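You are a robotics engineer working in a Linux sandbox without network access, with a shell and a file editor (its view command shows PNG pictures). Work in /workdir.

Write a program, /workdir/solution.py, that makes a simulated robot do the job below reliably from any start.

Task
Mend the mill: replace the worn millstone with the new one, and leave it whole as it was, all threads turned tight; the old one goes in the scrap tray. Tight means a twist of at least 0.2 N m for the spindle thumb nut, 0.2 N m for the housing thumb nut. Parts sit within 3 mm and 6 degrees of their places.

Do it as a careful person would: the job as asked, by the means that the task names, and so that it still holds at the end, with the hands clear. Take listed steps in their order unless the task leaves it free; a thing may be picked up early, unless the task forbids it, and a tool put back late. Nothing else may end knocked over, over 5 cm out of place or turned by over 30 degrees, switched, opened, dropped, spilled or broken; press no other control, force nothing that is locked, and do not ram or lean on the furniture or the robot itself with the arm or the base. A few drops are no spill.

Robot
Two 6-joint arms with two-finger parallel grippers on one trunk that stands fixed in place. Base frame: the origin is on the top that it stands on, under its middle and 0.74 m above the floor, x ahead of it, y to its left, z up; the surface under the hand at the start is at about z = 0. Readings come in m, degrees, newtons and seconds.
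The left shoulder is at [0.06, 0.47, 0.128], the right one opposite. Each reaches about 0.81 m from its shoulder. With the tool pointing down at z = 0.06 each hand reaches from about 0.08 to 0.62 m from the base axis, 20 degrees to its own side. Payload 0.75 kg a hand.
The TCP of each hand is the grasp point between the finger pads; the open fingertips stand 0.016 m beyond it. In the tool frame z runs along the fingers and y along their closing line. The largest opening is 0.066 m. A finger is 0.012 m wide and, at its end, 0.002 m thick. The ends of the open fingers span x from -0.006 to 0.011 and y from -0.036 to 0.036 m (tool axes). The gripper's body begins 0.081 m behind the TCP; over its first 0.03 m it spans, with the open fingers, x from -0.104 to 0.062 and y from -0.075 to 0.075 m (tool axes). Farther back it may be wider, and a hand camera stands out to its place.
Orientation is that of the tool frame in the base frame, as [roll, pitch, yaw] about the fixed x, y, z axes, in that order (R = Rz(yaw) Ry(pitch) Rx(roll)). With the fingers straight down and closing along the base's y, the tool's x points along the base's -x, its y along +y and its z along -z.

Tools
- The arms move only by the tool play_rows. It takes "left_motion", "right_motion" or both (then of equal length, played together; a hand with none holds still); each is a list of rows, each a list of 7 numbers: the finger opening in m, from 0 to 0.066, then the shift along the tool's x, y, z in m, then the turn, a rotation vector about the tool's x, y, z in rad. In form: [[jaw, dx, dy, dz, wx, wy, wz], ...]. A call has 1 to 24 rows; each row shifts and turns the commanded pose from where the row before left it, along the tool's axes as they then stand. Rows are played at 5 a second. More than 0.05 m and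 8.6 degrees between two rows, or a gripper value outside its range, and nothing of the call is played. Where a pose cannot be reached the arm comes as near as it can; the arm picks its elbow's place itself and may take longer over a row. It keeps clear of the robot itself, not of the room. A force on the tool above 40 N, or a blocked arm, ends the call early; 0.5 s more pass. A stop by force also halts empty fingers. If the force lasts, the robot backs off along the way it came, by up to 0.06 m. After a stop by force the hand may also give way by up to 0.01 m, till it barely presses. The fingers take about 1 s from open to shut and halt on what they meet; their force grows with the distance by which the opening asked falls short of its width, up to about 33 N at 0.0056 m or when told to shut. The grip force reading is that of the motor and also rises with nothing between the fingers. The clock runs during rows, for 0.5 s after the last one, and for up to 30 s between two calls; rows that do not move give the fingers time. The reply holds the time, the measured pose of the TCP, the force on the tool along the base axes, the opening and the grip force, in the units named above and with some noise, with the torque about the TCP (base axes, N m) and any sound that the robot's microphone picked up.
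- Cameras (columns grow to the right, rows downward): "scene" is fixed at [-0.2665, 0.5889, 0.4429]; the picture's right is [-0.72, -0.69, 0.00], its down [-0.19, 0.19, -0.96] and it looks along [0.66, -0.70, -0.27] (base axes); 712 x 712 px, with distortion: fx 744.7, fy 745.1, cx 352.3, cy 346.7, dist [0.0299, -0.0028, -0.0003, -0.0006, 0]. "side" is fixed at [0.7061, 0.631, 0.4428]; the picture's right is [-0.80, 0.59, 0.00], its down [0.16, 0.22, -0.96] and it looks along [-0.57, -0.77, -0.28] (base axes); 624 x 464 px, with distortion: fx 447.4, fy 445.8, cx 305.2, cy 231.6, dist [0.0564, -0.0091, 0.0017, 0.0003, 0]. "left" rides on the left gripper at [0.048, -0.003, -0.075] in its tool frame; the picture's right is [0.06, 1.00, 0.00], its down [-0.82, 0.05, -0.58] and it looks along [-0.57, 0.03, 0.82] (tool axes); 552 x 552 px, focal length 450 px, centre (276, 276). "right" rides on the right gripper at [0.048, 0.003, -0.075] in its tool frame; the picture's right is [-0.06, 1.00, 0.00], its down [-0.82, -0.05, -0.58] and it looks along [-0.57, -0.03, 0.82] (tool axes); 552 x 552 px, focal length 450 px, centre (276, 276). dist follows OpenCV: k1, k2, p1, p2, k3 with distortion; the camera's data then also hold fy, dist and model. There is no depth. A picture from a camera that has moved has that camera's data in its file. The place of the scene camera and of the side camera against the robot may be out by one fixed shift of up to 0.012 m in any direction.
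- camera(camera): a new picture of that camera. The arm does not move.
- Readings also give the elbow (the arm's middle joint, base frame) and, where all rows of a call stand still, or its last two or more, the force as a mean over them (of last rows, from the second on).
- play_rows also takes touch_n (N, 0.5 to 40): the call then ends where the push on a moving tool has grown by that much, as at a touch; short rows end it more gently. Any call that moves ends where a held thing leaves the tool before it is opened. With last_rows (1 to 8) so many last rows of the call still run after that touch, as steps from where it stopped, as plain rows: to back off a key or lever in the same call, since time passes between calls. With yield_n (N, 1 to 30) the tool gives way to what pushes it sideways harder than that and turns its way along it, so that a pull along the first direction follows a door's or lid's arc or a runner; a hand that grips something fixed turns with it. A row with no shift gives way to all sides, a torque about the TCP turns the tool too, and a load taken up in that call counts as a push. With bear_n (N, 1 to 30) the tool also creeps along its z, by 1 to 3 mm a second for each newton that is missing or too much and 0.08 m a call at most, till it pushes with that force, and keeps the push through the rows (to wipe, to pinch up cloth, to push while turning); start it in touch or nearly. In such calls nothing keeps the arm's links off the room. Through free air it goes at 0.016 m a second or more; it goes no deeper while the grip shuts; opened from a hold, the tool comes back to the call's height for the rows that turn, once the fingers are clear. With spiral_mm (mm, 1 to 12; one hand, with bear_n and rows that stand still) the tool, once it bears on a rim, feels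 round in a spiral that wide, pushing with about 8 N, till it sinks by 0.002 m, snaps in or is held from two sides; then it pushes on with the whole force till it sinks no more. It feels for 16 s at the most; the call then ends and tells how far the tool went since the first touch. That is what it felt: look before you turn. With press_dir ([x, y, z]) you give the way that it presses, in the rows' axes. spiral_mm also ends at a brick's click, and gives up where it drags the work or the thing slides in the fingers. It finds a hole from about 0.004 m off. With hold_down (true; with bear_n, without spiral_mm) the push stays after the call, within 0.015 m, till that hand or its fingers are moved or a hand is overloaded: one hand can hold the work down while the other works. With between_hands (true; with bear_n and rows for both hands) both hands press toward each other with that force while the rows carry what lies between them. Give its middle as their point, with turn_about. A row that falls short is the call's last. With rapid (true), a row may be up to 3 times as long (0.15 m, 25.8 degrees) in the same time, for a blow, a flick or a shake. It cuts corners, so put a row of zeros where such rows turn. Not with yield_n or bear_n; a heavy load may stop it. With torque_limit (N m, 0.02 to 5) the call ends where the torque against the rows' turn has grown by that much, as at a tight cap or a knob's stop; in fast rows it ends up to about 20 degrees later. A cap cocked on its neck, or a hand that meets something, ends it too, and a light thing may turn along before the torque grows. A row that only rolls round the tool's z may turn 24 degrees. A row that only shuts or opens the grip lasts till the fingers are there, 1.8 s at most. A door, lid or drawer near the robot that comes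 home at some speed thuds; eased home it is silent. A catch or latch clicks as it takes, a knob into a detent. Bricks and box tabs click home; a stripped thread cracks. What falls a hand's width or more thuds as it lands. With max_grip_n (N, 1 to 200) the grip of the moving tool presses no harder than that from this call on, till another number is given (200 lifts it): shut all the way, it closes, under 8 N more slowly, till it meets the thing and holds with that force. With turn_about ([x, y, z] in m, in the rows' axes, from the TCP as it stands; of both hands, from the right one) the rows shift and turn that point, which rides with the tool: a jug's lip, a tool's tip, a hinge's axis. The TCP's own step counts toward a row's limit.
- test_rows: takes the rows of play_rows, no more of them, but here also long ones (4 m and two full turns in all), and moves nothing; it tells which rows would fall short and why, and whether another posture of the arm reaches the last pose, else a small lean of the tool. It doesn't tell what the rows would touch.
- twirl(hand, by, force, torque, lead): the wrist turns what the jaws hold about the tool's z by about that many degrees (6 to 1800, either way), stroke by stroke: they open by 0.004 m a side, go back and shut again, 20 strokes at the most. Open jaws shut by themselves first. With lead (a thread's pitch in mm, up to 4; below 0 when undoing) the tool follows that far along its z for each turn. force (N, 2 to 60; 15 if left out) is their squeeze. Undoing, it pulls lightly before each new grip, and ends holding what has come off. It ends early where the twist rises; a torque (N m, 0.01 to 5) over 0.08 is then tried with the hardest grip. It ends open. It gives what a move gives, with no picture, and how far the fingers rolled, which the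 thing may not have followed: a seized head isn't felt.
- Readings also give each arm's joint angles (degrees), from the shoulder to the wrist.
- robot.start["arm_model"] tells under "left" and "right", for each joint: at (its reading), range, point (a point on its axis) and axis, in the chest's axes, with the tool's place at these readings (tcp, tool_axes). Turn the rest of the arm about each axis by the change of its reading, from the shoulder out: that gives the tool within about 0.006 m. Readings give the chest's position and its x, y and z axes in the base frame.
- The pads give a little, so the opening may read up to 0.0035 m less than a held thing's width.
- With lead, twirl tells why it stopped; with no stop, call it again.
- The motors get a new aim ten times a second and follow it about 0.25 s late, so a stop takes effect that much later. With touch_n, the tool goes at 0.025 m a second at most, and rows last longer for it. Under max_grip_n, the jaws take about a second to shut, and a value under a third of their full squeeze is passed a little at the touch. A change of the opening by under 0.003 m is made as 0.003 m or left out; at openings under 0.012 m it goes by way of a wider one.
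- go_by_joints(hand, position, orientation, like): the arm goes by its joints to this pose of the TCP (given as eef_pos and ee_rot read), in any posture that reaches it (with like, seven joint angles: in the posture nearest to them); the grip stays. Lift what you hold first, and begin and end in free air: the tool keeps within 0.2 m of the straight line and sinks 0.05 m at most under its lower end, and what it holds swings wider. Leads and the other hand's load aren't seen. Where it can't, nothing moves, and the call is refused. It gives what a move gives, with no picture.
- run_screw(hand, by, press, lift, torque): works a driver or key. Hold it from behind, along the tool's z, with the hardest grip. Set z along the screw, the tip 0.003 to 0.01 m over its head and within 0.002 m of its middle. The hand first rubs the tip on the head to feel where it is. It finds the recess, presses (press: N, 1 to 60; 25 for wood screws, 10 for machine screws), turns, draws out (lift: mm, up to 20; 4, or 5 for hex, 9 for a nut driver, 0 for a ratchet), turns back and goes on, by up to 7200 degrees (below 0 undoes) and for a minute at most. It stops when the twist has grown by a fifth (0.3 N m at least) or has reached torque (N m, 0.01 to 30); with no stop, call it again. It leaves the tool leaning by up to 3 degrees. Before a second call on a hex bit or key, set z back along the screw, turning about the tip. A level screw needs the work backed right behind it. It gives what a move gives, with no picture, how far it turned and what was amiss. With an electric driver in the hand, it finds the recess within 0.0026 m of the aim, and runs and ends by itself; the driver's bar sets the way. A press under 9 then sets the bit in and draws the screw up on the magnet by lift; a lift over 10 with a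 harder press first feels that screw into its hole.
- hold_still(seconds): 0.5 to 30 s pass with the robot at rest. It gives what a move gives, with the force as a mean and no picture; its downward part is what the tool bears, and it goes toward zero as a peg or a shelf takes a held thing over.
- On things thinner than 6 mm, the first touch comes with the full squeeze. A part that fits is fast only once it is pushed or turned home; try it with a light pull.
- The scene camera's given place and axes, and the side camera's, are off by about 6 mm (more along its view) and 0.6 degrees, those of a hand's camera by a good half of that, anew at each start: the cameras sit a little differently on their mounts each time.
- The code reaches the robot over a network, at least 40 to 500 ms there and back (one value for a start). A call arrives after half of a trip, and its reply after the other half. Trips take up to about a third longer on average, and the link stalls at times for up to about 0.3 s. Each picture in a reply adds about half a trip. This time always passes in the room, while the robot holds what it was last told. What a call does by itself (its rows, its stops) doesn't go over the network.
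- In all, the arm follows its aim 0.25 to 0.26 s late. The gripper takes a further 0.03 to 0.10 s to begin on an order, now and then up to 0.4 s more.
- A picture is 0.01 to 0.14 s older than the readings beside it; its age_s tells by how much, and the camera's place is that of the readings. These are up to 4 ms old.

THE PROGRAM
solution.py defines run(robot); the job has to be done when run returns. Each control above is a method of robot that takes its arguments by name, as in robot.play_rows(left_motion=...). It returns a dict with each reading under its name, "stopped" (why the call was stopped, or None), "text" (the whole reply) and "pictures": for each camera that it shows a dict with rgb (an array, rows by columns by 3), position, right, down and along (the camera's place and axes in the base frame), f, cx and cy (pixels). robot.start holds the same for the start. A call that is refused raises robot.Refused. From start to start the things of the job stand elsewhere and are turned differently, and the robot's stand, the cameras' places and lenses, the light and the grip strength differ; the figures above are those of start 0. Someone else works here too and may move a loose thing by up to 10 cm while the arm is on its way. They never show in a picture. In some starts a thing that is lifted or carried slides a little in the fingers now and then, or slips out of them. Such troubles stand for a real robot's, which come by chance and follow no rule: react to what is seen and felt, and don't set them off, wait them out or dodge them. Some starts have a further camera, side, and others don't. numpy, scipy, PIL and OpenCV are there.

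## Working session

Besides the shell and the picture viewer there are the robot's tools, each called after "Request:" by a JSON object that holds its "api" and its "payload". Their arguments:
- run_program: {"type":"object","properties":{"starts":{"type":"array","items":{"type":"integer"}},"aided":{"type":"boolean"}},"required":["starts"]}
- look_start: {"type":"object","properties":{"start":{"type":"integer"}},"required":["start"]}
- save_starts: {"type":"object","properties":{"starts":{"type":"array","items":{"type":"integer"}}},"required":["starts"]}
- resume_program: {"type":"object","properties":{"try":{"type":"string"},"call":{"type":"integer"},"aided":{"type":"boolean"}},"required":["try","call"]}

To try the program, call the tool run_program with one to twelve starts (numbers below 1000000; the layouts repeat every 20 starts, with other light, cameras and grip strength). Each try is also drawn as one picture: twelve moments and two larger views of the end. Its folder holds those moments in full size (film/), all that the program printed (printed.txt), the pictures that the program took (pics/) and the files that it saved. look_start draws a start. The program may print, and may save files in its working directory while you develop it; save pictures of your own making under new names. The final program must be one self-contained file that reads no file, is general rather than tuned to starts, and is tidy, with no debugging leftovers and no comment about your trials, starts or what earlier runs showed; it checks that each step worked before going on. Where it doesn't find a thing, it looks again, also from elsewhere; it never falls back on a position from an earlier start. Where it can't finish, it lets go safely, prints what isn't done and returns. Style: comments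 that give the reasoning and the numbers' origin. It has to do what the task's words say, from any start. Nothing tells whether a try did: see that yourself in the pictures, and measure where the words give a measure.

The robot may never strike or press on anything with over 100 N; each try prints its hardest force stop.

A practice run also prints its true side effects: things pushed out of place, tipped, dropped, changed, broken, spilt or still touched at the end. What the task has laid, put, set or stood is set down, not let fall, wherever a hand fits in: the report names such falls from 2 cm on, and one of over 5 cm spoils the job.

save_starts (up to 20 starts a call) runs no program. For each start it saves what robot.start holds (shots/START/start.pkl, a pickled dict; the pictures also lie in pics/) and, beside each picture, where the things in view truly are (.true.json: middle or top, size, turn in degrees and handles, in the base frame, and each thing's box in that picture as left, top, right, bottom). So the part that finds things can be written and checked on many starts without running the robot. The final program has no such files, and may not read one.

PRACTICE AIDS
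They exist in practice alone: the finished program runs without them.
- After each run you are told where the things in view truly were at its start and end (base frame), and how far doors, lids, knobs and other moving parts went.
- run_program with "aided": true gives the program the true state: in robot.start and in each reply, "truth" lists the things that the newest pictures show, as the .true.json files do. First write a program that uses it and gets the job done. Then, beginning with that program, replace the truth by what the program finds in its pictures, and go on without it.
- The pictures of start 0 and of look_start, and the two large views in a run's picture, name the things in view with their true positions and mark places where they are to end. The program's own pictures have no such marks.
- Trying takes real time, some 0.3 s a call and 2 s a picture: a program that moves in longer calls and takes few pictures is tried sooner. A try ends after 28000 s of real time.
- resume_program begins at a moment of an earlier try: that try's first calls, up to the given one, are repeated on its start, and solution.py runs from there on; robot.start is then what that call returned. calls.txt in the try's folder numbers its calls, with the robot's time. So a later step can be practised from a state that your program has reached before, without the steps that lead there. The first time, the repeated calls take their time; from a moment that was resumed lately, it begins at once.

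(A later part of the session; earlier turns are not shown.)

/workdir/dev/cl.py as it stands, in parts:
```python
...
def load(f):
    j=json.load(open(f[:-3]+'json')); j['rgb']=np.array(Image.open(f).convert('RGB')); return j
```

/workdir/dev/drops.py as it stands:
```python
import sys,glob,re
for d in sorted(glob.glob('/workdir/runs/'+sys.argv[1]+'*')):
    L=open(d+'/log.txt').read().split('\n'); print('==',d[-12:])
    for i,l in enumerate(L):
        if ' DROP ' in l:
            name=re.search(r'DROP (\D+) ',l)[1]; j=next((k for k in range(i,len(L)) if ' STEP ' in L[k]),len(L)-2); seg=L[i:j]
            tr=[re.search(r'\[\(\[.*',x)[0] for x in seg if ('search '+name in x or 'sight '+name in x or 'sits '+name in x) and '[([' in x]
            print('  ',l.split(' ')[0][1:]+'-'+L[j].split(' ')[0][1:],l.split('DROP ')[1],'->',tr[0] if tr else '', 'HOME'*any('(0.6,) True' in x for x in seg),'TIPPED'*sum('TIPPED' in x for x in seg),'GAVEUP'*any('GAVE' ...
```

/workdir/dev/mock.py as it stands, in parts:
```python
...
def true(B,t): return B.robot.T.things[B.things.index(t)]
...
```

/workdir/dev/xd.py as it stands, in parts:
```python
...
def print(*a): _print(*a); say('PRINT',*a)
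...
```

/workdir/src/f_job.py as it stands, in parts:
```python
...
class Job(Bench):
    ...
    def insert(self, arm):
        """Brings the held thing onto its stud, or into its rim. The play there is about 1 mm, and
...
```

Request:
{"api": "run_program", "payload": {"starts": [132,133,134,136,138,139], "aided": true}}

```text
start 132: the program ran to its end; ended at 908 s after 394 calls; force stops 0; side effects: none; picture: runs/021_start132/film.png
truly, at the start (base frame, m): new millstone middle [0.184, 0.246, 0.024], turned -35.0 degrees; stone housing middle [0.315, 0.065, 0.13], turned -90.0 degrees; mill funnel middle [0.315, 0.065, 0.185], turned -90.0 degrees; spindle thumb nut middle [0.315, 0.065, 0.132], turned -90.0 degrees; housing thumb nut middle [0.315, 0.141, 0.115], turned -90.0 degrees; housing thumb nut middle [0.315, -0.011, 0.115], turned -90.0 degrees; scrap tray top [0.385, -0.165, 0.018], turned -90.0 degrees; flour mill base middle [0.304, 0.065, 0.075], turned -90.0 degrees; mill work board middle [0.325, 0.065, 0.007], turned -90.0 degrees; scrap tray middle [0.385, -0.165, 0.028], turned -90.0 degrees
truly, at the end (base frame, m): new millstone middle [0.184, 0.246, 0.024], turned -35.0 degrees; stone housing middle [0.374, 0.253, 0.045], turned -180.0 degrees; mill funnel middle [0.415, 0.444, 0.05], turned -34.0 degrees; spindle thumb nut middle [0.265, 0.385, 0.023], turned -37.0 degrees; housing thumb nut middle [0.288, 0.453, 0.024], turned -124.0 degrees; housing thumb nut middle [0.445, -0.325, 0.024], turned -146.0 degrees; worn millstone middle [0.386, -0.164, 0.028], turned 88.0 degrees; scrap tray top [0.386, -0.164, 0.018], turned -90.0 degrees; scrap tray middle [0.386, -0.164, 0.028], turned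 -90.0 degrees; flour mill base middle [0.304, 0.065, 0.075], turned -90.0 degrees; mill work board middle [0.325, 0.065, 0.007], turned -90.0 degrees
Trouble: the left housing nut slipped out of the fingers.
Trouble: the housing slipped out of the fingers.
Trouble: the spindle nut slipped out of the fingers.
Trouble: the worn stone slipped out of the fingers.
Trouble: the worn stone did not stay where it was put.
The mill is mended.

start 133: the program ran to its end; ended at 989 s after 448 calls; force stops 0; side effects: none; picture: runs/021_start133/film.png
truly, at the start (base frame, m): new millstone middle [0.216, 0.241, 0.024], turned -128.0 degrees; stone housing middle [0.315, -0.035, 0.13], turned -90.0 degrees; mill funnel middle [0.315, -0.035, 0.185], turned -90.0 degrees; spindle thumb nut middle [0.315, -0.035, 0.132], turned -90.0 degrees; housing thumb nut middle [0.315, 0.041, 0.115], turned -90.0 degrees; housing thumb nut middle [0.315, -0.111, 0.115], turned -90.0 degrees; scrap tray top [0.385, -0.265, 0.018], turned -90.0 degrees; scrap tray middle [0.385, -0.265, 0.028], turned -90.0 degrees
truly, at the end (base frame, m): new millstone middle [0.216, 0.241, 0.024], turned -128.0 degrees; stone housing middle [0.048, -0.082, 0.031], turned -115.0 degrees; mill funnel middle [0.285, -0.413, 0.05], turned -90.0 degrees; spindle thumb nut middle [0.225, -0.315, 0.023], turned -148.0 degrees; housing thumb nut middle [0.444, 0.355, 0.024], turned -64.0 degrees; housing thumb nut middle [0.446, -0.426, 0.024], turned 140.0 degrees; worn millstone middle [0.386, -0.265, 0.028], turned -73.0 degrees; scrap tray top [0.385, -0.265, 0.018], turned -90.0 degrees; scrap tray middle [0.385, -0.265, 0.028], turned -90.0 degrees; flour mill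 base middle [0.304, -0.035, 0.075], turned -90.0 degrees
Trouble: the right housing nut slipped out of the fingers.
Trouble: the right housing nut did not stay where it was put.
Trouble: the housing slipped out of the fingers.
Trouble: the spindle nut slipped out of the fingers.
Trouble: the worn stone slipped out of the fingers.
The mill is mended.

start 134: the program ran to its end; ended at 1145 s after 420 calls; force stops 0; side effects: none; picture: runs/021_start134/film.png
truly, at the start (base frame, m): new millstone middle [0.257, 0.236, 0.024], turned -116.0 degrees; stone housing middle [0.315, 0.065, 0.13], turned -90.0 degrees; mill funnel middle [0.315, 0.065, 0.185], turned -90.0 degrees; spindle thumb nut middle [0.315, 0.065, 0.132], turned -90.0 degrees; housing thumb nut middle [0.315, 0.141, 0.115], turned -90.0 degrees; housing thumb nut middle [0.315, -0.011, 0.115], turned -90.0 degrees; worn millstone middle [0.315, 0.065, 0.113], turned -90.0 degrees; scrap tray top [0.385, -0.165, 0.018], turned -90.0 degrees; flour mill base middle [0.304, 0.065, 0.075], turned -90.0 degrees; mill work board middle [0.325, 0.065, 0.007], turned -90.0 degrees; scrap tray middle [0.385, -0.165, 0.028], turned -90.0 degrees
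truly, at the end (base frame, m): new millstone middle [0.257, 0.236, 0.024], turned -116.0 degrees; stone housing middle [0.396, 0.245, 0.045], turned -45.0 degrees; mill funnel middle [0.414, 0.445, 0.05], turned -14.0 degrees; spindle thumb nut middle [0.314, 0.198, 0.023], turned -82.0 degrees; housing thumb nut middle [0.276, 0.455, 0.024], turned -49.0 degrees; housing thumb nut middle [0.45, -0.323, 0.024], turned 122.0 degrees; worn millstone middle [0.324, 0.003, 0.122], turned 92.0 degrees; scrap tray top [0.386, -0.167, 0.018], turned -89.0 degrees; scrap tray middle [0.386, -0.167, 0.028], turned -89.0 degrees; flour mill base middle [0.303, 0.065, 0.075], turned -90.0 degrees
Trouble: the right housing nut slipped out of the fingers.
Trouble: the housing slipped out of the fingers.
Trouble: the spindle nut slipped out of the fingers.
Trouble: the worn stone slipped out of the fingers.
Trouble: the worn stone is not where it was.
Trouble: the worn stone is not where it was.
GAVE UP ['worn stone']
Not done: put the worn stone in the scrap tray

start 136: the program ran to its end; ended at 890 s after 362 calls; force stops 0; side effects: none; picture: runs/021_start136/film.png
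truly, at the start (base frame, m): new millstone middle [0.264, 0.255, 0.024], turned 131.0 degrees; stone housing middle [0.315, -0.035, 0.13], turned -90.0 degrees; mill funnel middle [0.315, -0.035, 0.185], turned -90.0 degrees; housing thumb nut middle [0.315, 0.041, 0.115], turned -90.0 degrees; housing thumb nut middle [0.315, -0.111, 0.115], turned -90.0 degrees; scrap tray top [0.385, -0.265, 0.018], turned -90.0 degrees; scrap tray middle [0.385, -0.265, 0.028], turned -90.0 degrees
truly, at the end (base frame, m): new millstone middle [0.264, 0.255, 0.024], turned 131.0 degrees; stone housing middle [0.222, -0.244, 0.045], turned -90.0 degrees; mill funnel middle [0.275, -0.414, 0.05], turned -92.0 degrees; spindle thumb nut middle [0.389, -0.387, 0.023], turned 103.0 degrees; housing thumb nut middle [0.445, 0.354, 0.024], turned -70.0 degrees; housing thumb nut middle [0.448, -0.424, 0.024], turned -38.0 degrees; worn millstone middle [0.385, -0.266, 0.028], turned -118.0 degrees; scrap tray top [0.386, -0.265, 0.018], turned -90.0 degrees; scrap tray middle [0.386, -0.265, 0.028], turned -90.0 degrees; flour mill base middle [0.304, -0.035, 0.075], turned -90.0 degrees; mill work board middle [0.325, -0.035, 0.007], turned -90.0 degrees
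Trouble: the right housing nut slipped out of the fingers.
Trouble: the housing slipped out of the fingers.
Trouble: the spindle nut slipped out of the fingers.
Trouble: the spindle nut is not where it was.
Trouble: the spindle nut is not where it was.
Trouble: the worn stone slipped out of the fingers.
The mill is mended.

start 138: the program ran to its end; ended at 1047 s after 382 calls; force stops 0; side effects: none; picture: runs/021_start138/film.png
truly, at the start (base frame, m): new millstone middle [0.231, 0.22, 0.024], turned -56.0 degrees; stone housing middle [0.315, 0.065, 0.13], turned -90.0 degrees; mill funnel middle [0.315, 0.065, 0.185], turned -90.0 degrees; spindle thumb nut middle [0.315, 0.065, 0.132], turned -90.0 degrees; housing thumb nut middle [0.315, 0.141, 0.115], turned -90.0 degrees; housing thumb nut middle [0.315, -0.011, 0.115], turned -90.0 degrees; scrap tray top [0.385, -0.165, 0.018], turned -90.0 degrees; flour mill base middle [0.304, 0.065, 0.075], turned -90.0 degrees; mill work board middle [0.325, 0.065, 0.007], turned -90.0 degrees; scrap tray middle [0.385, -0.165, 0.028], turned -90.0 degrees
truly, at the end (base frame, m): new millstone middle [0.231, 0.22, 0.024], turned -56.0 degrees; stone housing middle [0.518, 0.132, 0.031], turned -64.0 degrees; mill funnel middle [0.414, 0.444, 0.05], turned -13.0 degrees; spindle thumb nut middle [0.264, 0.383, 0.023], turned 90.0 degrees; housing thumb nut middle [0.283, 0.454, 0.024], turned -54.0 degrees; housing thumb nut middle [0.445, -0.325, 0.024], turned 150.0 degrees; worn millstone middle [0.385, -0.167, 0.028], turned -24.0 degrees; scrap tray top [0.385, -0.166, 0.018], turned -89.0 degrees; scrap tray middle [0.385, -0.166, 0.028], turned -89.0 degrees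; flour mill base middle [0.304, 0.065, 0.075], turned -90.0 degrees
Trouble: the right housing nut slipped out of the fingers.
Trouble: the housing slipped out of the fingers.
GAVE UP ['housing']
Trouble: the spindle nut slipped out of the fingers.
Trouble: the worn stone slipped out of the fingers.
The mill is mended.

start 139: the program ran to its end; ended at 2141 s after 1149 calls; force stops 1, the hardest at 40 N; side effects: none; picture: runs/021_start139/film.png
truly, at the start (base frame, m): new millstone middle [0.231, 0.23, 0.024], turned 88.0 degrees; stone housing middle [0.315, 0.065, 0.13], turned -90.0 degrees; mill funnel middle [0.315, 0.065, 0.185], turned -90.0 degrees; spindle thumb nut middle [0.315, 0.065, 0.132], turned -90.0 degrees; housing thumb nut middle [0.315, 0.141, 0.115], turned -90.0 degrees; housing thumb nut middle [0.315, -0.011, 0.115], turned -90.0 degrees; flour mill base middle [0.304, 0.065, 0.075], turned -90.0 degrees; mill work board middle [0.325, 0.065, 0.007], turned -90.0 degrees; scrap tray middle [0.385, -0.165, 0.028], turned -90.0 degrees
truly, at the end (base frame, m): new millstone middle [0.231, 0.23, 0.024], turned 88.0 degrees; stone housing middle [0.483, 0.122, 0.039], turned -86.0 degrees; mill funnel middle [0.416, 0.444, 0.05], turned -14.0 degrees; spindle thumb nut middle [0.304, 0.386, 0.023], turned -155.0 degrees; housing thumb nut middle [0.284, 0.453, 0.024], turned -64.0 degrees; housing thumb nut middle [0.451, -0.319, 0.024], turned -159.0 degrees; worn millstone middle [0.236, 0.333, 0.024], turned -53.0 degrees; scrap tray top [0.385, -0.165, 0.018], turned -90.0 degrees; scrap tray middle [0.385, -0.165, 0.028], turned -90.0 degrees; flour mill base middle [0.304, 0.065, 0.075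], turned -90.0 degrees
Trouble: the right housing nut slipped out of the fingers.
Trouble: the right arm met something on its way.
Trouble: the housing slipped out of the fingers.
GAVE UP ['housing']
Trouble: the spindle nut slipped out of the fingers.
Trouble: the worn stone slipped out of the fingers.
Trouble: no hand can get at the worn stone.
Trouble: no hand can get at the worn stone.
Trouble: no hand can get at the worn stone.
Trouble: no hand can get at the worn stone.
GAVE UP ['worn stone']
The mill is mended.
```

```bash
cd /workdir/dev && python3 drops.py 021 | cut -c1-190
```

```text
== 021_start132
   68-131 left housing nut 16 [ -6. 107. 135.] -> [([0.26, 0.352, 0.027], -147.0, 90), ([0.315, -0.011, 0.115], -90.0, 0)]  TIPPEDTIPPED  troubles 0 searches 2
   175-218 housing 64 [ 12.  67. 165.] -> [([0.33, 0.148, 0.13], -51.0, 0)]    troubles 0 searches 2
   244-283 spindle nut 57 [-11.  60. 156.] -> [([0.308, 0.116, 0.108], -94.0, 0)]    troubles 0 searches 1
   295-393 worn stone 90 [  34. -106.  150.] -> [([0.309, -0.063, 0.042], -3.0, 90)]    troubles 1 searches 9
== 021_start133
   101-262 right housing nut 0 [  12. -103.  134.] -> [([0.444, 0.355, 0.024], -64.0, 0), ([0.324, -0.163, 0.024], -179.0, 180)]  TIPPEDTIPPEDTIPPEDTIPPEDTIPPEDTIPPEDTIPPED  troubles 1 searc
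   273-314 housing 44 [-22. -58. 175.] -> [([0.048, -0.082, 0.031], -115.0, 0)]    troubles 0 searches 15
   341-381 spindle nut 77 [-21. -88. 167.] -> [([0.292, -0.126, 0.111], -95.0, 49)]    troubles 0 searches 2
   392-447 worn stone 80 [ 28. -81. 153.] -> [([0.341, -0.105, 0.119], -101.0, 24)]    troubles 0 searches 1
== 021_start134
   101-154 right housing nut 27 [  17. -103.  141.] -> [([0.276, 0.455, 0.024], -49.0, 0), ([0.313, -0.079, 0.027], -84.0, 90)]  TIPPED  troubles 0 searches 3
   166-202 housing 0 [ -1.  -0. 132.] -> [([0.315, 0.064, 0.13], -90.0, 0)] HOME   troubles 0 searches 0
   228-248 spindle nut 95 [  5. 123. 149.] -> [([0.314, 0.198, 0.023], -82.0, 0)]    troubles 0 searches 2
   259-419 worn stone 1 [ 10. -31. 147.] -> [([0.324, 0.003, 0.122], 92.0, 149)]   GAVEUP troubles 2 searches 22
== 021_start136
   101-146 right housing nut 37 [  27. -127.  141.] -> [([0.445, 0.354, 0.024], -70.0, 0), ([0.381, -0.26, 0.031], -160.0, 90)]  TIPPED  troubles 0 searches 6
   157-201 housing 10 [-17. -31. 171.] -> [([0.299, -0.139, 0.13], -65.0, 16)]    troubles 0 searches 2
   227-312 spindle nut 60 [ 24. -78. 147.] -> [([0.49, -0.124, 0.013], -171.0, 90)]  TIPPEDTIPPEDTIPPED  troubles 2 searches 3
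   323-361 worn stone 55 [ 20. -52. 156.] -> [([0.331, -0.081, 0.111], -95.0, 4)]    troubles 0 searches 1
== 021_start138
   101-161 right housing nut 24 [  15. -104.  145.] -> [([0.283, 0.454, 0.024], -54.0, 0), ([0.38, -0.067, 0.024], 1.0, 180)]  TIPPEDTIPPED  troubles 0 searches 1
   173-230 housing 48 [ 11.  54. 161.] -> [([0.518, 0.132, 0.031], -64.0, 180)]   GAVEUP troubles 0 searches 22
   256-331 spindle nut 73 [-19.  89. 151.] -> [([0.297, 0.362, 0.023], 170.0, 180)]  TIPPEDTIPPEDTIPPED  troubles 0 searches 2
   343-381 worn stone 9 [  9. -30. 164.] -> [([0.275, 0.006, 0.109], 23.0, 180)]    troubles 0 searches 1
== 021_start139
   104-176 right housing nut 81 [  41. -150.  129.] -> [([0.283, 0.453, 0.024], -64.0, 0), ([0.454, -0.05, 0.027], 49.0, 90)]  TIPPEDTIPPED  troubles 1 searches 7
   188-245 housing 36 [ 12.  52. 165.] -> [([0.483, 0.125, 0.039], -85.0, 91)]   GAVEUP troubles 0 searches 22
   272-347 spindle nut 5 [ -4.  32. 156.] -> [([0.292, 0.105, 0.108], 169.0, 180)]  TIPPEDTIPPED  troubles 0 searches 1
   359-1148 worn stone 60 [ 29. -76. 150.] -> [([0.34, -0.003, 0.119], -99.0, 24)]   GAVEUP troubles 4 searches 4
```

```bash
cd /workdir/dev && f() { grep -v "\] roll \|search new\|search scrap\|sight new" ../runs/021_start$1/log.txt | sed -n "/$2/,/$3/p" | sed 's/ r[0-9]*\]/]/' | grep -v "look . \(True\|False\) [0-9.]* [0-9]* \[[^]]*\]$" | cut -c1-200; }; echo == 134; f 134 "DROP worn" "GAVE" | grep -v "\] go " | grep -v "sight \(funnel\|left\|right\|housing\|spindle\|scrap\)" | head -40; echo == 139; f 139 "DROP right" "met something" | tail -22
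```

```text
== 134
[259 578s] DROP worn stone 1 [ 10. -31. 147.]
[260 580s] PRINT Trouble: the worn stone slipped out of the fingers.
[269 601s] sits worn stone (0.6,) False 0.21 [ 0.2 -0.3  1.9  0.3  0.2 -0. ] [([0.324, 0.003, 0.122], 92.0, 149)]
[269 601s] search worn stone [  4. -66. 116.   0.  30.] [  7. -67. 114.  -7.  26.] [([0.324, 0.003, 0.122], 92.0, 149)]
[271 617s] sight worn stone [  4.2 -63.9 115.7] 0.2 tilt 32 share 0.0 [([0.324, 0.003, 0.122], 92.0, 149)]
[273 619s] sight worn stone [  4.5 -64.1 115.3] -9.8 tilt 32 share 0.0 [([0.324, 0.003, 0.122], 92.0, 149)]
[275 623s] search worn stone [ -19. -102.   99.   -1.   25.] [-66. 178.  32.   0.   5.] [ 31. -76. 132.  -4. 109.] [ 16. -64. 126.  -6.  72.] [([0.324, 0.003, 0.122], 92.0, 149)]
[278 643s] sight worn stone [-33.9 -98.1  99.3] -1.1 tilt 24 share 0.4 [([0.324, 0.003, 0.122], 92.0, 149)]
[281 650s] sight worn stone [-59.3 171.7  15.9] 0.1 tilt 0 share 1.0 [([0.324, 0.003, 0.122], 92.0, 149)]
[284 657s] sight worn stone [ 20.5 -83.5 131.6] -4.2 tilt 108 share 0.37 [([0.324, 0.003, 0.122], 92.0, 149)]
[287 664s] search worn stone [-62. 179.  33.  -0.   0.] [([0.324, 0.003, 0.122], 92.0, 149)]
[289 676s] sight worn stone [-59.3 171.6  15.9] -0.0 tilt 0 share 1.0 [([0.324, 0.003, 0.122], 92.0, 149)]
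[292 682s] search worn stone [  5. -67. 114.   0.  30.] [([0.324, 0.003, 0.122], 92.0, 149)]
[295 703s] sight worn stone [  4.1 -64.  115.6] 0.2 tilt 31 share 0.92 [([0.324, 0.003, 0.122], 92.0, 149)]
[298 709s] choose worn stone True None
[298 709s] choose worn stone False ('left', -73, 31, 0)
[301 717s] sight worn stone [  6.  -64.6 114.3] 0.3 tilt 32 share 0.0 [([0.324, 0.003, 0.122], 92.0, 149)]
[301 717s] PRINT Trouble: the worn stone is not where it was.
[302 719s] grip l 0.066 0.0661 0.0 [ 0.  -0.1 -0.1 -0.1  0.1  0. ]
[311 739s] sits worn stone (0.6,) False 0.25 [ 0.1 -0.2  1.3  0.3  0.2 -0. ] [([0.324, 0.003, 0.122], 92.0, 149)]
[311 739s] search worn stone [  3. -67. 117.   0.  30.] [  7. -68. 113.  -7.  27.] [([0.324, 0.003, 0.122], 92.0, 149)]
[313 753s] sight worn stone [  3.3 -65.8 117.7] 0.2 tilt 32 share 0.93 [([0.324, 0.003, 0.122], 92.0, 149)]
[315 756s] sight worn stone [  7.2 -68.3 111.4] 0.4 tilt 31 share 0.99 [([0.324, 0.003, 0.122], 92.0, 149)]
[320 764s] sight worn stone [  2.4 -72.9 118.6] 0.2 tilt 31 share 0.74 [([0.324, 0.003, 0.122], 92.0, 149)]
[322 766s] choose worn stone True None
[322 766s] choose worn stone False ('left', -72, 32, 0)
[325 774s] sight worn stone [  4.9 -64.9 113.5] 0.2 tilt 31 share 0.0 [([0.324, 0.003, 0.122], 92.0, 149)]
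[325 774s] PRINT Trouble: the worn stone is not where it was.
[326 776s] grip l 0.066 0.0661 0.1 [-0.  -0.1  0.  -0.   0.  -0. ]
[335 795s] sits worn stone (0.6,) False 0.24 [ 0.2 -0.4  2.1  0.6  0.4 -0. ] [([0.324, 0.003, 0.122], 92.0, 149)]
[335 795s] search worn stone [  4. -66. 116.   0.  31.] [([0.324, 0.003, 0.122], 92.0, 149)]
[337 810s] sight worn stone [  4.6 -64.  115.3] 0.2 tilt 32 share 0.0 [([0.324, 0.003, 0.122], 92.0, 149)]
[339 814s] search worn stone [ -19. -101.  100.   -1.   25.] [ 31. -74. 132.  -2. 108.] [ 14. -61. 127.  -1.  72.] [([0.324, 0.003, 0.122], 92.0, 149)]
[342 834s] sight worn stone [-33.4 -97.7 100.3] -0.9 tilt 26 share 0.39 [([0.324, 0.003, 0.122], 92.0, 149)]
[344 837s] sight worn stone [ 20.8 -82.3 131.8] -1.4 tilt 107 share 0.28 [([0.324, 0.003, 0.122], 92.0, 149)]
[346 839s] sight worn stone [  3.2 -72.8 127.8] -1.2 tilt 73 share 0.34 [([0.324, 0.003, 0.122], 92.0, 149)]
[349 845s] search worn stone [-60. 179.  33.  -0.   0.] [-58. 171.  60.  11.  61.] [([0.324, 0.003, 0.122], 92.0, 149)]
[351 857s] sight worn stone [-59.1 171.6  15.8] -0.0 tilt 0 share 1.0 [([0.324, 0.003, 0.122], 92.0, 149)]
[353 859s] sight worn stone [-65.7 161.   61.3] 12.5 tilt 58 share 0.0 [([0.324, 0.003, 0.122], 92.0, 149)]
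[356 865s] search worn stone [([0.324, 0.003, 0.122], 92.0, 149)]
== 139
[126 301s] go r [ 117. -123.  147.] err [-1.3  1.4  2.9  0.5  0.1  0. ] F [-10.3, -9.7, -2.8] 0.066   
[127 301s] sight right housing nut [ 131.5 -108.4   27.7] -7.8 tilt 89 share 0.6 [([0.283, 0.453, 0.024], -64.0, 0), ([0.454, -0.05, 0.027], 49.0, 90)]
[127 301s] sight scrap tray [  70.3 -232.5   14.3] -0.1 tilt 0 share 0.97 [([0.385, -0.165, 0.028], -90.0, 0)]
[128 304s] go r [ -41. -133.  260.] err [-0.2 -1.5 -3.7 -0.9  0.   0. ] F [1.7, 3.2, -1.6] 0.066   
[129 304s] search right housing nut [ -1. -80. 108.   0.  26.] [([0.283, 0.453, 0.024], -64.0, 0), ([0.454, -0.05, 0.027], 49.0, 90)]
[130 312s] go r [-21. -92. 227.] err [0.3 1.4 2.6 0.4 0.1 0.1] F [-7.4, -13.6, -7.1] 0.066   
[131 312s] sight right housing nut [ -0.6 -75.2 107.5] -0.0 tilt 27 share 0.61 [([0.283, 0.453, 0.024], -64.0, 0), ([0.454, -0.05, 0.027], 49.0, 90)]
[132 315s] go r [  10. -190.  260.] err [ 1.8  2.5 -0.4  0.3 -0.5 -0.1] F [7.4, 10.1, 5.6] 0.066   
[133 315s] search right housing nut [([0.283, 0.453, 0.024], -64.0, 0), ([0.454, -0.05, 0.027], 49.0, 90)]
[134 323s] go r [ -98. -200.  260.] err [ 1.   1.4 -0.7  0.5 -0.2 -0.3] F [5.1, 8.2, 4.0] 0.066   
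[135 323s] search right housing nut [([0.283, 0.453, 0.024], -64.0, 0), ([0.454, -0.05, 0.027], 49.0, 90)]
[136 331s] go r [-71. -78. 260.] err [ 0.6 -2.2  0.8 -0.3 -0.1  0.1] F [-6.1, -15.2, -7.7] 0.066   
[137 331s] search right housing nut [ 140. -117.   14.    0.    0.] [ 140. -117.   14.    0.    0.] [([0.283, 0.453, 0.024], -64.0, 0), ([0.454, -0.05, 0.027], 49.0, 90)]
[138 340s] go r [ 121. -123.  133.] err [-2.2  2.8  2.2  0.2  0.3  0.1] F [-11.8, -12.0, -3.6] 0.066   
[139 340s] sight right housing nut [ 137.9 -117.5   14. ] 0.0 tilt 0 share 0.28 [([0.283, 0.453, 0.024], -64.0, 0), ([0.454, -0.05, 0.027], 49.0, 90)]
[140 342s] go r [ 121. -123.  133.] err [ 0.3  0.6 -4.4 -0.2 -0.   0.3] F [12.9, 15.0, 2.7] 0.066   
[141 342s] sight right housing nut [ 131.4 -108.2   27.6] -10.0 tilt 90 share 0.63 [([0.283, 0.453, 0.024], -64.0, 0), ([0.454, -0.05, 0.027], 49.0, 90)]
[141 342s] TIPPED right housing nut
[141 342s] choose right housing nut False ('right', -88, 46, 45)
[142 345s] play_rows {} | stops so far: 1, the hardest at 40 N / stopped in row 10 (right hand): the force on the tool passed its limit at 40 N (the readings are from after the stop); the commanded po
[142 345s] go r [ 172. -156.   77.] err [-16.7  11.4  20.2  -6.5 -16.4  20.2] F [-6.3, -4.2, 0.6] 0.0561   stopped in row 10 (right hand): the force on the tool passed
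[142 345s] PRINT Trouble: the right arm met something on its way.
```

```bash
cd /workdir/dev && f() { grep -v "\] roll \|search new\|search scrap\|sight new" ../runs/021_start$1/log.txt | sed -n "/$2/,/$3/p" | sed 's/ r[0-9]*\]/]/' | grep -v "look . \(True\|False\) [0-9.]* [0-9]* \[[^]]*\]$" | sed 's/look \(.\) \(True\|False\) [0-9.]* [0-9]* \[[^]]*\]/look \1/' | cut -c1-200; }; echo == 139; f 139 "DROP worn" "GAVE" | grep -v "\] go " | grep -v "sight \(funnel\|left\|right\|housing\|spindle\)" | head -36; echo == 133; f 133 "DROP right" "STEP" | grep -v "\] go \|grip" | sed 's/(\[0.444, 0.355, 0.024\], -64.0, 0), //; s/right housing //' | grep -v "sight \(funnel\|left\|housing\|spindle\|scrap\)" | head -50
```

```text
== 139
[359 914s] DROP worn stone 60 [ 29. -76. 150.]
[360 916s] PRINT Trouble: the worn stone slipped out of the fingers.
[369 937s] sits worn stone (0.6,) False 0.11 [ 0.3 -0.1  1.1  0.2  0.5 -0.1] [([0.34, -0.003, 0.119], -99.0, 24)]
[369 937s] search worn stone [ 21. -68. 111.   1.  24.] [([0.34, -0.003, 0.119], -99.0, 24)]
[372 958s] sight worn stone [ 20.5 -68.8 111.3] 0.9 tilt 24 share 0.96 [([0.34, -0.003, 0.119], -99.0, 24)]
[375 964s] sight worn stone [ 20.9 -67.  110.9] 0.9 tilt 23 share 0.95 [([0.34, -0.003, 0.119], -99.0, 24)]
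[380 972s] sight worn stone [ 20.4 -70.9 111.6] 0.8 tilt 23 share 0.94 [([0.34, -0.003, 0.119], -99.0, 24)]
[382 975s] sight scrap tray [  72.3 -228.9   14.3] 0.2 tilt 0 share 0.97 [([0.385, -0.165, 0.028], -90.0, 0)]
[382 975s] choose worn stone True None
[382 975s] choose worn stone False ('left', 27, 16, 17)
[385 983s] sight worn stone [ 21.1 -68.5 110.5] 1.0 tilt 24 share 0.95 [([0.34, -0.003, 0.119], -99.0, 24)]
[387 984s] sight worn stone [ 21.  -68.4 110.5] 0.9 tilt 24 share 0.96 [([0.34, -0.003, 0.119], -99.0, 24)]
[390 990s] grip l 0 0.0549 33.2 [-0.3  0.1 -2.   0.   0.   0. ]
[393 995s] look l worn stone 0.92 [-0.4  0.3 -1.8 -0.6  0.   0.5] at [ 21.6 -68.  153.1] tilt [22.5  3.1] [([0.341, -0.003, 0.162], -99.0, 24)]
[395 1001s] look l worn stone 1.0 [-0.  -0.1  0.   0.3 -0.2  0.1] at [-79.6 270.1  55.5] tilt [-0.3  0.4] [([0.235, 0.335, 0.066], -52.0, 0)]
[398 1006s] grip l 0.066 0.0657 0.0 [-0.2 -1.1 -0.8 -0.2 -0.  -0.4]
[400 1008s] sight worn stone [-79.1 269.9  13.4] 48.2 tilt 0 share 0.96 [([0.235, 0.335, 0.024], -53.0, 0)]
[400 1008s] choose worn stone True None
[400 1008s] choose worn stone False ('left', 0, 0, 0)
[402 1014s] sight worn stone [-79.8 270.3  13.2] 48.2 tilt 0 share 0.98 [([0.235, 0.335, 0.024], -53.0, 0)]
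[404 1016s] sight worn stone [-79.4 269.8  13.4] 48.2 tilt 0 share 0.99 [([0.235, 0.335, 0.024], -53.0, 0)]
[407 1021s] grip l 0 0.0537 33.0 [-1.3  1.3 -1.6  0.1 -0.1  0.3]
[410 1024s] look l worn stone 0.97 [-1.   0.  -1.5  0.   0.   0.2] at [-79.6 271.7  32.8] tilt [-0.4 -0. ] [([0.235, 0.337, 0.043], -52.0, 0)]
[412 1026s] look l worn stone 0.98 [-0.1  0.   0.1 -0.  -0.1  0.1] at [-81.2 270.8  61.1] tilt [-0.4  0.1] [([0.234, 0.336, 0.072], -53.0, 0)]
[414 1030s] play_rows {'touch_n': 12} | stops so far: 1, the hardest at 40 N / stopped in row 13 (left hand): the force on the tool changed by as much as was asked; the commanded pose now lies on the 
[416 1033s] grip l 0.066 0.0657 0.0 [-2.2  2.9 -3.8  0.6  0.4 -0.2]
[418 1034s] sight worn stone [-79.5 269.8  13.4] 47.6 tilt 0 share 0.98 [([0.235, 0.335, 0.024], -53.0, 0)]
[418 1034s] choose worn stone True None
[418 1034s] choose worn stone False ('left', 0, 0, 0)
[420 1038s] sight worn stone [-79.9 270.1  13.2] 47.6 tilt 0 share 0.97 [([0.235, 0.335, 0.024], -53.0, 0)]
[422 1040s] sight worn stone [-80.  269.8  13.2] 47.6 tilt 0 share 0.98 [([0.235, 0.335, 0.024], -53.0, 0)]
[425 1046s] grip l 0 0.0537 33.1 [-0.2 -0.  -0.4 -0.1  0.1 -0.1]
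[428 1048s] look l worn stone 0.98 [-0.3  0.1 -0.5 -0.1 -0.1  0.3] at [-79.7 271.2  30.7] tilt [-0.1 -0.2] [([0.236, 0.336, 0.042], -53.0, 0)]
[430 1051s] look l worn stone 0.98 [-0.1  0.   0.1 -0.1 -0.1  0. ] at [-81.2 271.4  59.4] tilt [-0.2 -0.2] [([0.234, 0.336, 0.07], -53.0, 0)]
[432 1056s] play_rows {'touch_n': 12} | stops so far: 1, the hardest at 40 N / stopped in row 13 (left hand): the force on the tool changed by as much as was asked; the commanded pose now lies on the 
[434 1059s] grip l 0.066 0.0657 0.0 [ 0.   0.1 -0.  -0.  -0.   0. ]
== 133
[101 234s] DROP nut 0 [  12. -103.  134.]
[102 236s] PRINT Trouble: the nut slipped out of the fingers.
[110 251s] sits nut (0.6,) False 0.07 [-0.2 -0.1 -0.8  0.2 -0.3  0. ] [([0.324, -0.163, 0.024], -179.0, 180)]
[110 251s] search nut [   8. -129.   34. -146.  177.] [ -1. -75. 108.  -0.  26.] [([0.324, -0.163, 0.024], -179.0, 180)]
[112 260s] sight nut [   7.2 -128.2   35.9] -102.7 tilt 178 share 0.95 [([0.324, -0.163, 0.024], -179.0, 180)]
[120 273s] sight nut [   7.7 -129.8   36.2] -79.9 tilt 178 share 1.0 [([0.324, -0.163, 0.024], -179.0, 180)]
[122 275s] TIPPED nut
[122 275s] choose nut False ('right', 77, 45, 135)
[124 280s] sight nut [  11.4 -130.7   35.7] 47.5 tilt 179 share 0.74 [([0.324, -0.163, 0.024], -179.0, 180)]
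[126 283s] sight nut [  11.6 -130.7   35.3] -43.2 tilt 180 share 0.75 [([0.324, -0.163, 0.024], -179.0, 180)]
[132 293s] look r nut 0.86 [-0.1  0.   0.8 -0.1 -0.   0. ] at [   9.3 -130.    51.4] tilt [-0.3 -0.7] [([0.323, -0.163, 0.041], -179.0, 180)]
[135 301s] look r nut 0.9 [-0.3  0.1  0.3  0.1  0.4 -0.1] at [ 130.  -388.6   72.3] tilt [-56.7  -7.3] [([0.433, -0.425, 0.071], 95.0, 94)]
[140 308s] sight nut [ 129.4 -386.5   27.7] -47.1 tilt 90 share 0.85 [([0.432, -0.423, 0.027], 96.0, 90)]
[140 308s] TIPPED nut
[140 308s] choose nut False ('right', -1, 15, 75)
[142 312s] sight nut [ 128.7 -386.6   27.5] -46.6 tilt 90 share 0.96 [([0.432, -0.423, 0.027], 96.0, 90)]
[144 313s] sight nut [ 128.9 -386.5   27.3] -46.8 tilt 90 share 1.0 [([0.432, -0.423, 0.027], 96.0, 90)]
[150 322s] look r nut 0.96 [ 0.4  0.  -0.3 -0.1  0.3 -0.1] at [ 129.  -386.4   45.3] tilt [-56.9  -6.4] [([0.433, -0.422, 0.045], 96.0, 90)]
[152 325s] look r nut 0.93 [-0.1 -0.1  0.1  0.  -0.   0.2] at [ 128.2 -388.3   59.8] tilt [-31.1  -4.2] [([0.436, -0.424, 0.069], 137.0, 33)]
[157 333s] sight nut [ 121.  -391.1   27.7] 6.9 tilt 89 share 0.85 [([0.424, -0.427, 0.027], 98.0, 90)]
[157 333s] TIPPED nut
[157 333s] choose nut False ('right', 0, 1, 90)
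[159 336s] sight nut [ 119.8 -391.    27.9] 7.8 tilt 90 share 1.0 [([0.424, -0.427, 0.027], 98.0, 90)]
[161 338s] sight nut [ 119.7 -390.9   27.5] 7.8 tilt 89 share 0.95 [([0.424, -0.427, 0.027], 98.0, 90)]
[167 346s] look r nut 0.99 [-0.3 -0.1  0.2 -0.  -0.2  0.3] at [ 120.  -390.9   44. ] tilt [-56.8  -7.7] [([0.424, -0.427, 0.044], 98.0, 90)]
[169 350s] look r nut 1.0 [-0.2  0.2  0.2 -0.  -0.3 -0.3] at [ 129.6 -388.6   63.4] tilt [-42.7  -5.7] [([0.436, -0.425, 0.07], 130.0, 49)]
[174 357s] sight nut [ 124.1 -391.7   27.5] 6.2 tilt 89 share 0.81 [([0.427, -0.428, 0.027], 97.0, 90)]
[174 357s] TIPPED nut
[174 357s] choose nut False ('right', -1, 14, 75)
[176 361s] sight nut [ 123.3 -391.6   27.3] 7.1 tilt 90 share 0.97 [([0.427, -0.428, 0.027], 97.0, 90)]
[178 363s] sight nut [ 123.3 -391.8   27.1] 6.9 tilt 90 share 0.98 [([0.427, -0.428, 0.027], 97.0, 90)]
[184 371s] look r nut 0.94 [ 0.2  0.  -0.8  0.  -0.   0. ] at [ 123.4 -391.8   44. ] tilt [-56.8  -7.3] [([0.427, -0.428, 0.044], 97.0, 90)]
[186 375s] look r nut 0.9 [-0.  -0.1  0.2  0.   0.2  0.2] at [ 128.9 -391.6   61.4] tilt [-31.1  -3.3] [([0.437, -0.427, 0.07], 137.0, 33)]
[191 382s] sight nut [ 118.4 -390.6   16.2] 7.6 tilt 34 share 0.32 [([0.423, -0.427, 0.027], 96.0, 90)]
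[191 382s] PRINT Trouble: the nut did not stay where it was put.
[200 402s] search nut [([0.423, -0.427, 0.027], 96.0, 90)]
[202 410s] search nut [([0.423, -0.427, 0.027], 96.0, 90)]
[205 420s] search nut [([0.423, -0.427, 0.027], 96.0, 90)]
[207 427s] search nut [([0.423, -0.427, 0.027], 96.0, 90)]
[209 434s] search nut [ 118. -392.   26.    5.   90.] [([0.423, -0.427, 0.027], 96.0, 90)]
[211 442s] sight nut [ 117.9 -390.8   27.1] 5.9 tilt 90 share 0.94 [([0.423, -0.427, 0.027], 96.0, 90)]
[211 442s] TIPPED nut
[211 442s] choose nut False ('right', -1, 0, 90)
[213 444s] sight nut [ 117.9 -390.9   27.9] 6.1 tilt 89 share 0.98 [([0.423, -0.427, 0.027], 96.0, 90)]
[215 445s] sight nut [ 118.  -390.7   27.8] 6.2 tilt 89 share 0.98 [([0.423, -0.427, 0.027], 96.0, 90)]
[221 454s] look r nut 1.0 [-1.3  0.  -0.4 -0.  -0.6  0.2] at [ 117.7 -390.7   44.8] tilt [-57.   -5.9] [([0.422, -0.427, 0.045], 96.0, 90)]
[223 457s] look r nut 1.0 [-0.2 -0.   0.2  0.  -0.3 -0.2] at [ 126.9 -388.7   63.9] tilt [-42.9  -5.5] [([0.434, -0.425, 0.071], 130.0, 49)]
[228 464s] sight nut [ 124.8 -390.3   28.1] 5.8 tilt 89 share 0.89 [([0.428, -0.427, 0.027], 96.0, 90)]
[228 464s] TIPPED nut
[228 464s] choose nut False ('right', -1, 14, 75)
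```

```bash
cd /workdir && python3 - <<'E'
import json,glob
for n in range(20):
    th={}
    for f in glob.glob(f'shots/{n}/pics/*.true.json'):
        d=json.load(open(f))
        for t in (d if isinstance(d,list) else d.get('things',[])): th[t['name']]=t
    tr=[v for k,v in th.items() if 'tray' in k][0]['centre']
    for k,v in th.items():
        if 'leaf' in k: print(n,round(tr[1]+0.23,3),{a:b for a,b in v.items() if a not in('box','name')})
E
grep -ho "mill leaflet[^;]*" -r runs/*/printed.txt 2>/dev/null | sort | uniq -c | head; python3 - <<'E'
import pickle,glob,sys
sys.path.insert(0,'/workdir/dev')
seen=set()
for d in sorted(glob.glob('/workdir/runs/02[01]*')):
    with open(d+'/log.pkl','rb') as f:
        for _ in range(400):
            try: n,tag,o=pickle.load(f)
            except EOFError: break
            if tag=='camera':
                for t in o[1].get('truth',[]):
                    if 'leaf' in t['name'] and d[-3:] not in seen: seen.add(d[-3:]); print(d[-3:],{a:b for a,b in t.items() if a not in('box','name')})
E
```

```text
5 -0.035 {'centre': [0.596, -0.14, 0.133], 'size': [0.42, 0.193, 0.265], 'yaw': -89.0, 'tilt': 0, 'foot_top_z': [0.0, 0.265]}
6 0.065 {'centre': [0.603, 0.021, 0.133], 'size': [0.42, 0.193, 0.265], 'yaw': -86.0, 'tilt': 0, 'foot_top_z': [0.0, 0.265]}
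11 0.065 {'centre': [0.627, 0.109, 0.133], 'size': [0.42, 0.193, 0.265], 'yaw': -93.0, 'tilt': 0, 'foot_top_z': [0.0, 0.265]}
17 0.065 {'centre': [0.596, 0.108, 0.133], 'size': [0.42, 0.193, 0.265], 'yaw': -90.0, 'tilt': 0, 'foot_top_z': [0.0, 0.265]}
      1 mill leaflet', 'centre': [0.66, -0.06, 0.133], 'size': [0.42, 0.193, 0.265], 'yaw': -95.0, 'tilt': 0, 'foot_top_z': [0.0, 0.265]}, {'name': 'scrap tray', 'centre': [0.385, -0.165, 0.028], 'size': [0.12, 0.1, 0.028], 'yaw': -90.0, 'tilt': 0, 'foot_top_z': [0.014, 0.042]}], 'pictures': {}}
132 {'centre': [0.65, -0.025, 0.133], 'size': [0.42, 0.193, 0.265], 'yaw': -93.0, 'tilt': 0, 'foot_top_z': [0.0, 0.265]}
133 {'centre': [0.652, -0.046, 0.133], 'size': [0.42, 0.193, 0.265], 'yaw': -89.0, 'tilt': 0, 'foot_top_z': [0.0, 0.265]}
135 {'centre': [0.654, -0.071, 0.133], 'size': [0.42, 0.193, 0.265], 'yaw': -97.0, 'tilt': 0, 'foot_top_z': [0.0, 0.265]}
137 {'centre': [0.596, 0.108, 0.133], 'size': [0.42, 0.193, 0.265], 'yaw': -90.0, 'tilt': 0, 'foot_top_z': [0.0, 0.265]}
134 {'centre': [0.62, 0.013, 0.133], 'size': [0.42, 0.193, 0.265], 'yaw': -89.0, 'tilt': 0, 'foot_top_z': [0.0, 0.265]}
136 {'centre': [0.628, -0.102, 0.133], 'size': [0.42, 0.193, 0.265], 'yaw': -86.0, 'tilt': 0, 'foot_top_z': [0.0, 0.265]}
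138 {'centre': [0.658, -0.009, 0.133], 'size': [0.42, 0.193, 0.265], 'yaw': -86.0, 'tilt': 0, 'foot_top_z': [0.0, 0.265]}
139 {'centre': [0.651, 0.011, 0.133], 'size': [0.42, 0.193, 0.265], 'yaw': -96.0, 'tilt': 0, 'foot_top_z': [0.0, 0.265]}
```

```bash
cd /workdir/runs && for d in 0*; do if [ -f $d/printed.txt ]; then s=$(grep -h "slipped\|not in the fingers\|not where it was" $d/printed.txt | sed 's/Trouble: the //; s/ out of the fingers//' | tr '\n' ' ' | cut -c1-150); [ -n "$s" ] && echo "$d $s"; fi; done | grep -v "^019\|^02" ; ls | cut -c1-3 | uniq -c | tr '\n' ' '
```

```text
010_start22 mill is not where it was. mill is not where it was. mill is not where it was. mill is not where it was. mill is not where it was. mill is not where it
010_start29 spindle nut is not where it was. mill is not where it was. 
010_start35 mill is not where it was. mill is not where it was. mill is not where it was. mill is not where it was. mill is not where it was. mill is not where it
011_start41 new stone slipped. new stone is not where it was. new stone is not where it was. 
011_start43 mill is not where it was. mill is not where it was. mill is not where it was. mill is not where it was. mill is not where it was. mill is not where it
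011_start45 housing is not where it was. 
011_start46 left housing nut is not where it was. 
012_start54 housing is not where it was. 
012_start57 worn stone slipped. worn stone is not where it was. worn stone is not where it was. worn stone is not where it was. worn stone is not where it was. wo
012_start58 worn stone is not where it was. 
012_start61 worn stone is not where it was. worn stone is not where it was. worn stone is not where it was. worn stone is not where it was. worn stone is not wher
012_start63 housing slipped. 
012_start65 scrap tray is not where it was. new stone is not where it was. mill is not where it was. funnel is not where it was. funnel is not in the fingers. 
013_start100 housing is not where it was. 
013_start108 new stone is not where it was. 
013_start109 mill is not where it was. 
014_start100 spindle nut slipped. worn stone slipped. 
014_start106 right housing nut is not where it was. 
014_start108 housing is not where it was. housing is not where it was. 
014_start109 mill is not where it was. 
014_start66 housing is not where it was. 
014_start68 spindle nut is not where it was. 
016_start75 left housing nut is not where it was. 
016_start77 right housing nut is not where it was. 
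016_start80 mill is not where it was. mill is not where it was. 
017_start88 funnel is not where it was. 
017_start91 housing is not where it was. 
017_start95 housing slipped. spindle nut is not where it was. 
017_start96 housing is not where it was. 
018_start122 spindle nut slipped. spindle nut is not where it was. spindle nut is not where it was. spindle nut is not where it was. spindle nut is not where it wa
018_start126 housing is not where it was. 
      1 002       4 003       2 004       1 005       1 006       1 007       1 008       1 009       4 010      12 011      12 012      12 013      12 014       2 015      12 016      12 017      12 018       8 019       4 020       6 021 
```

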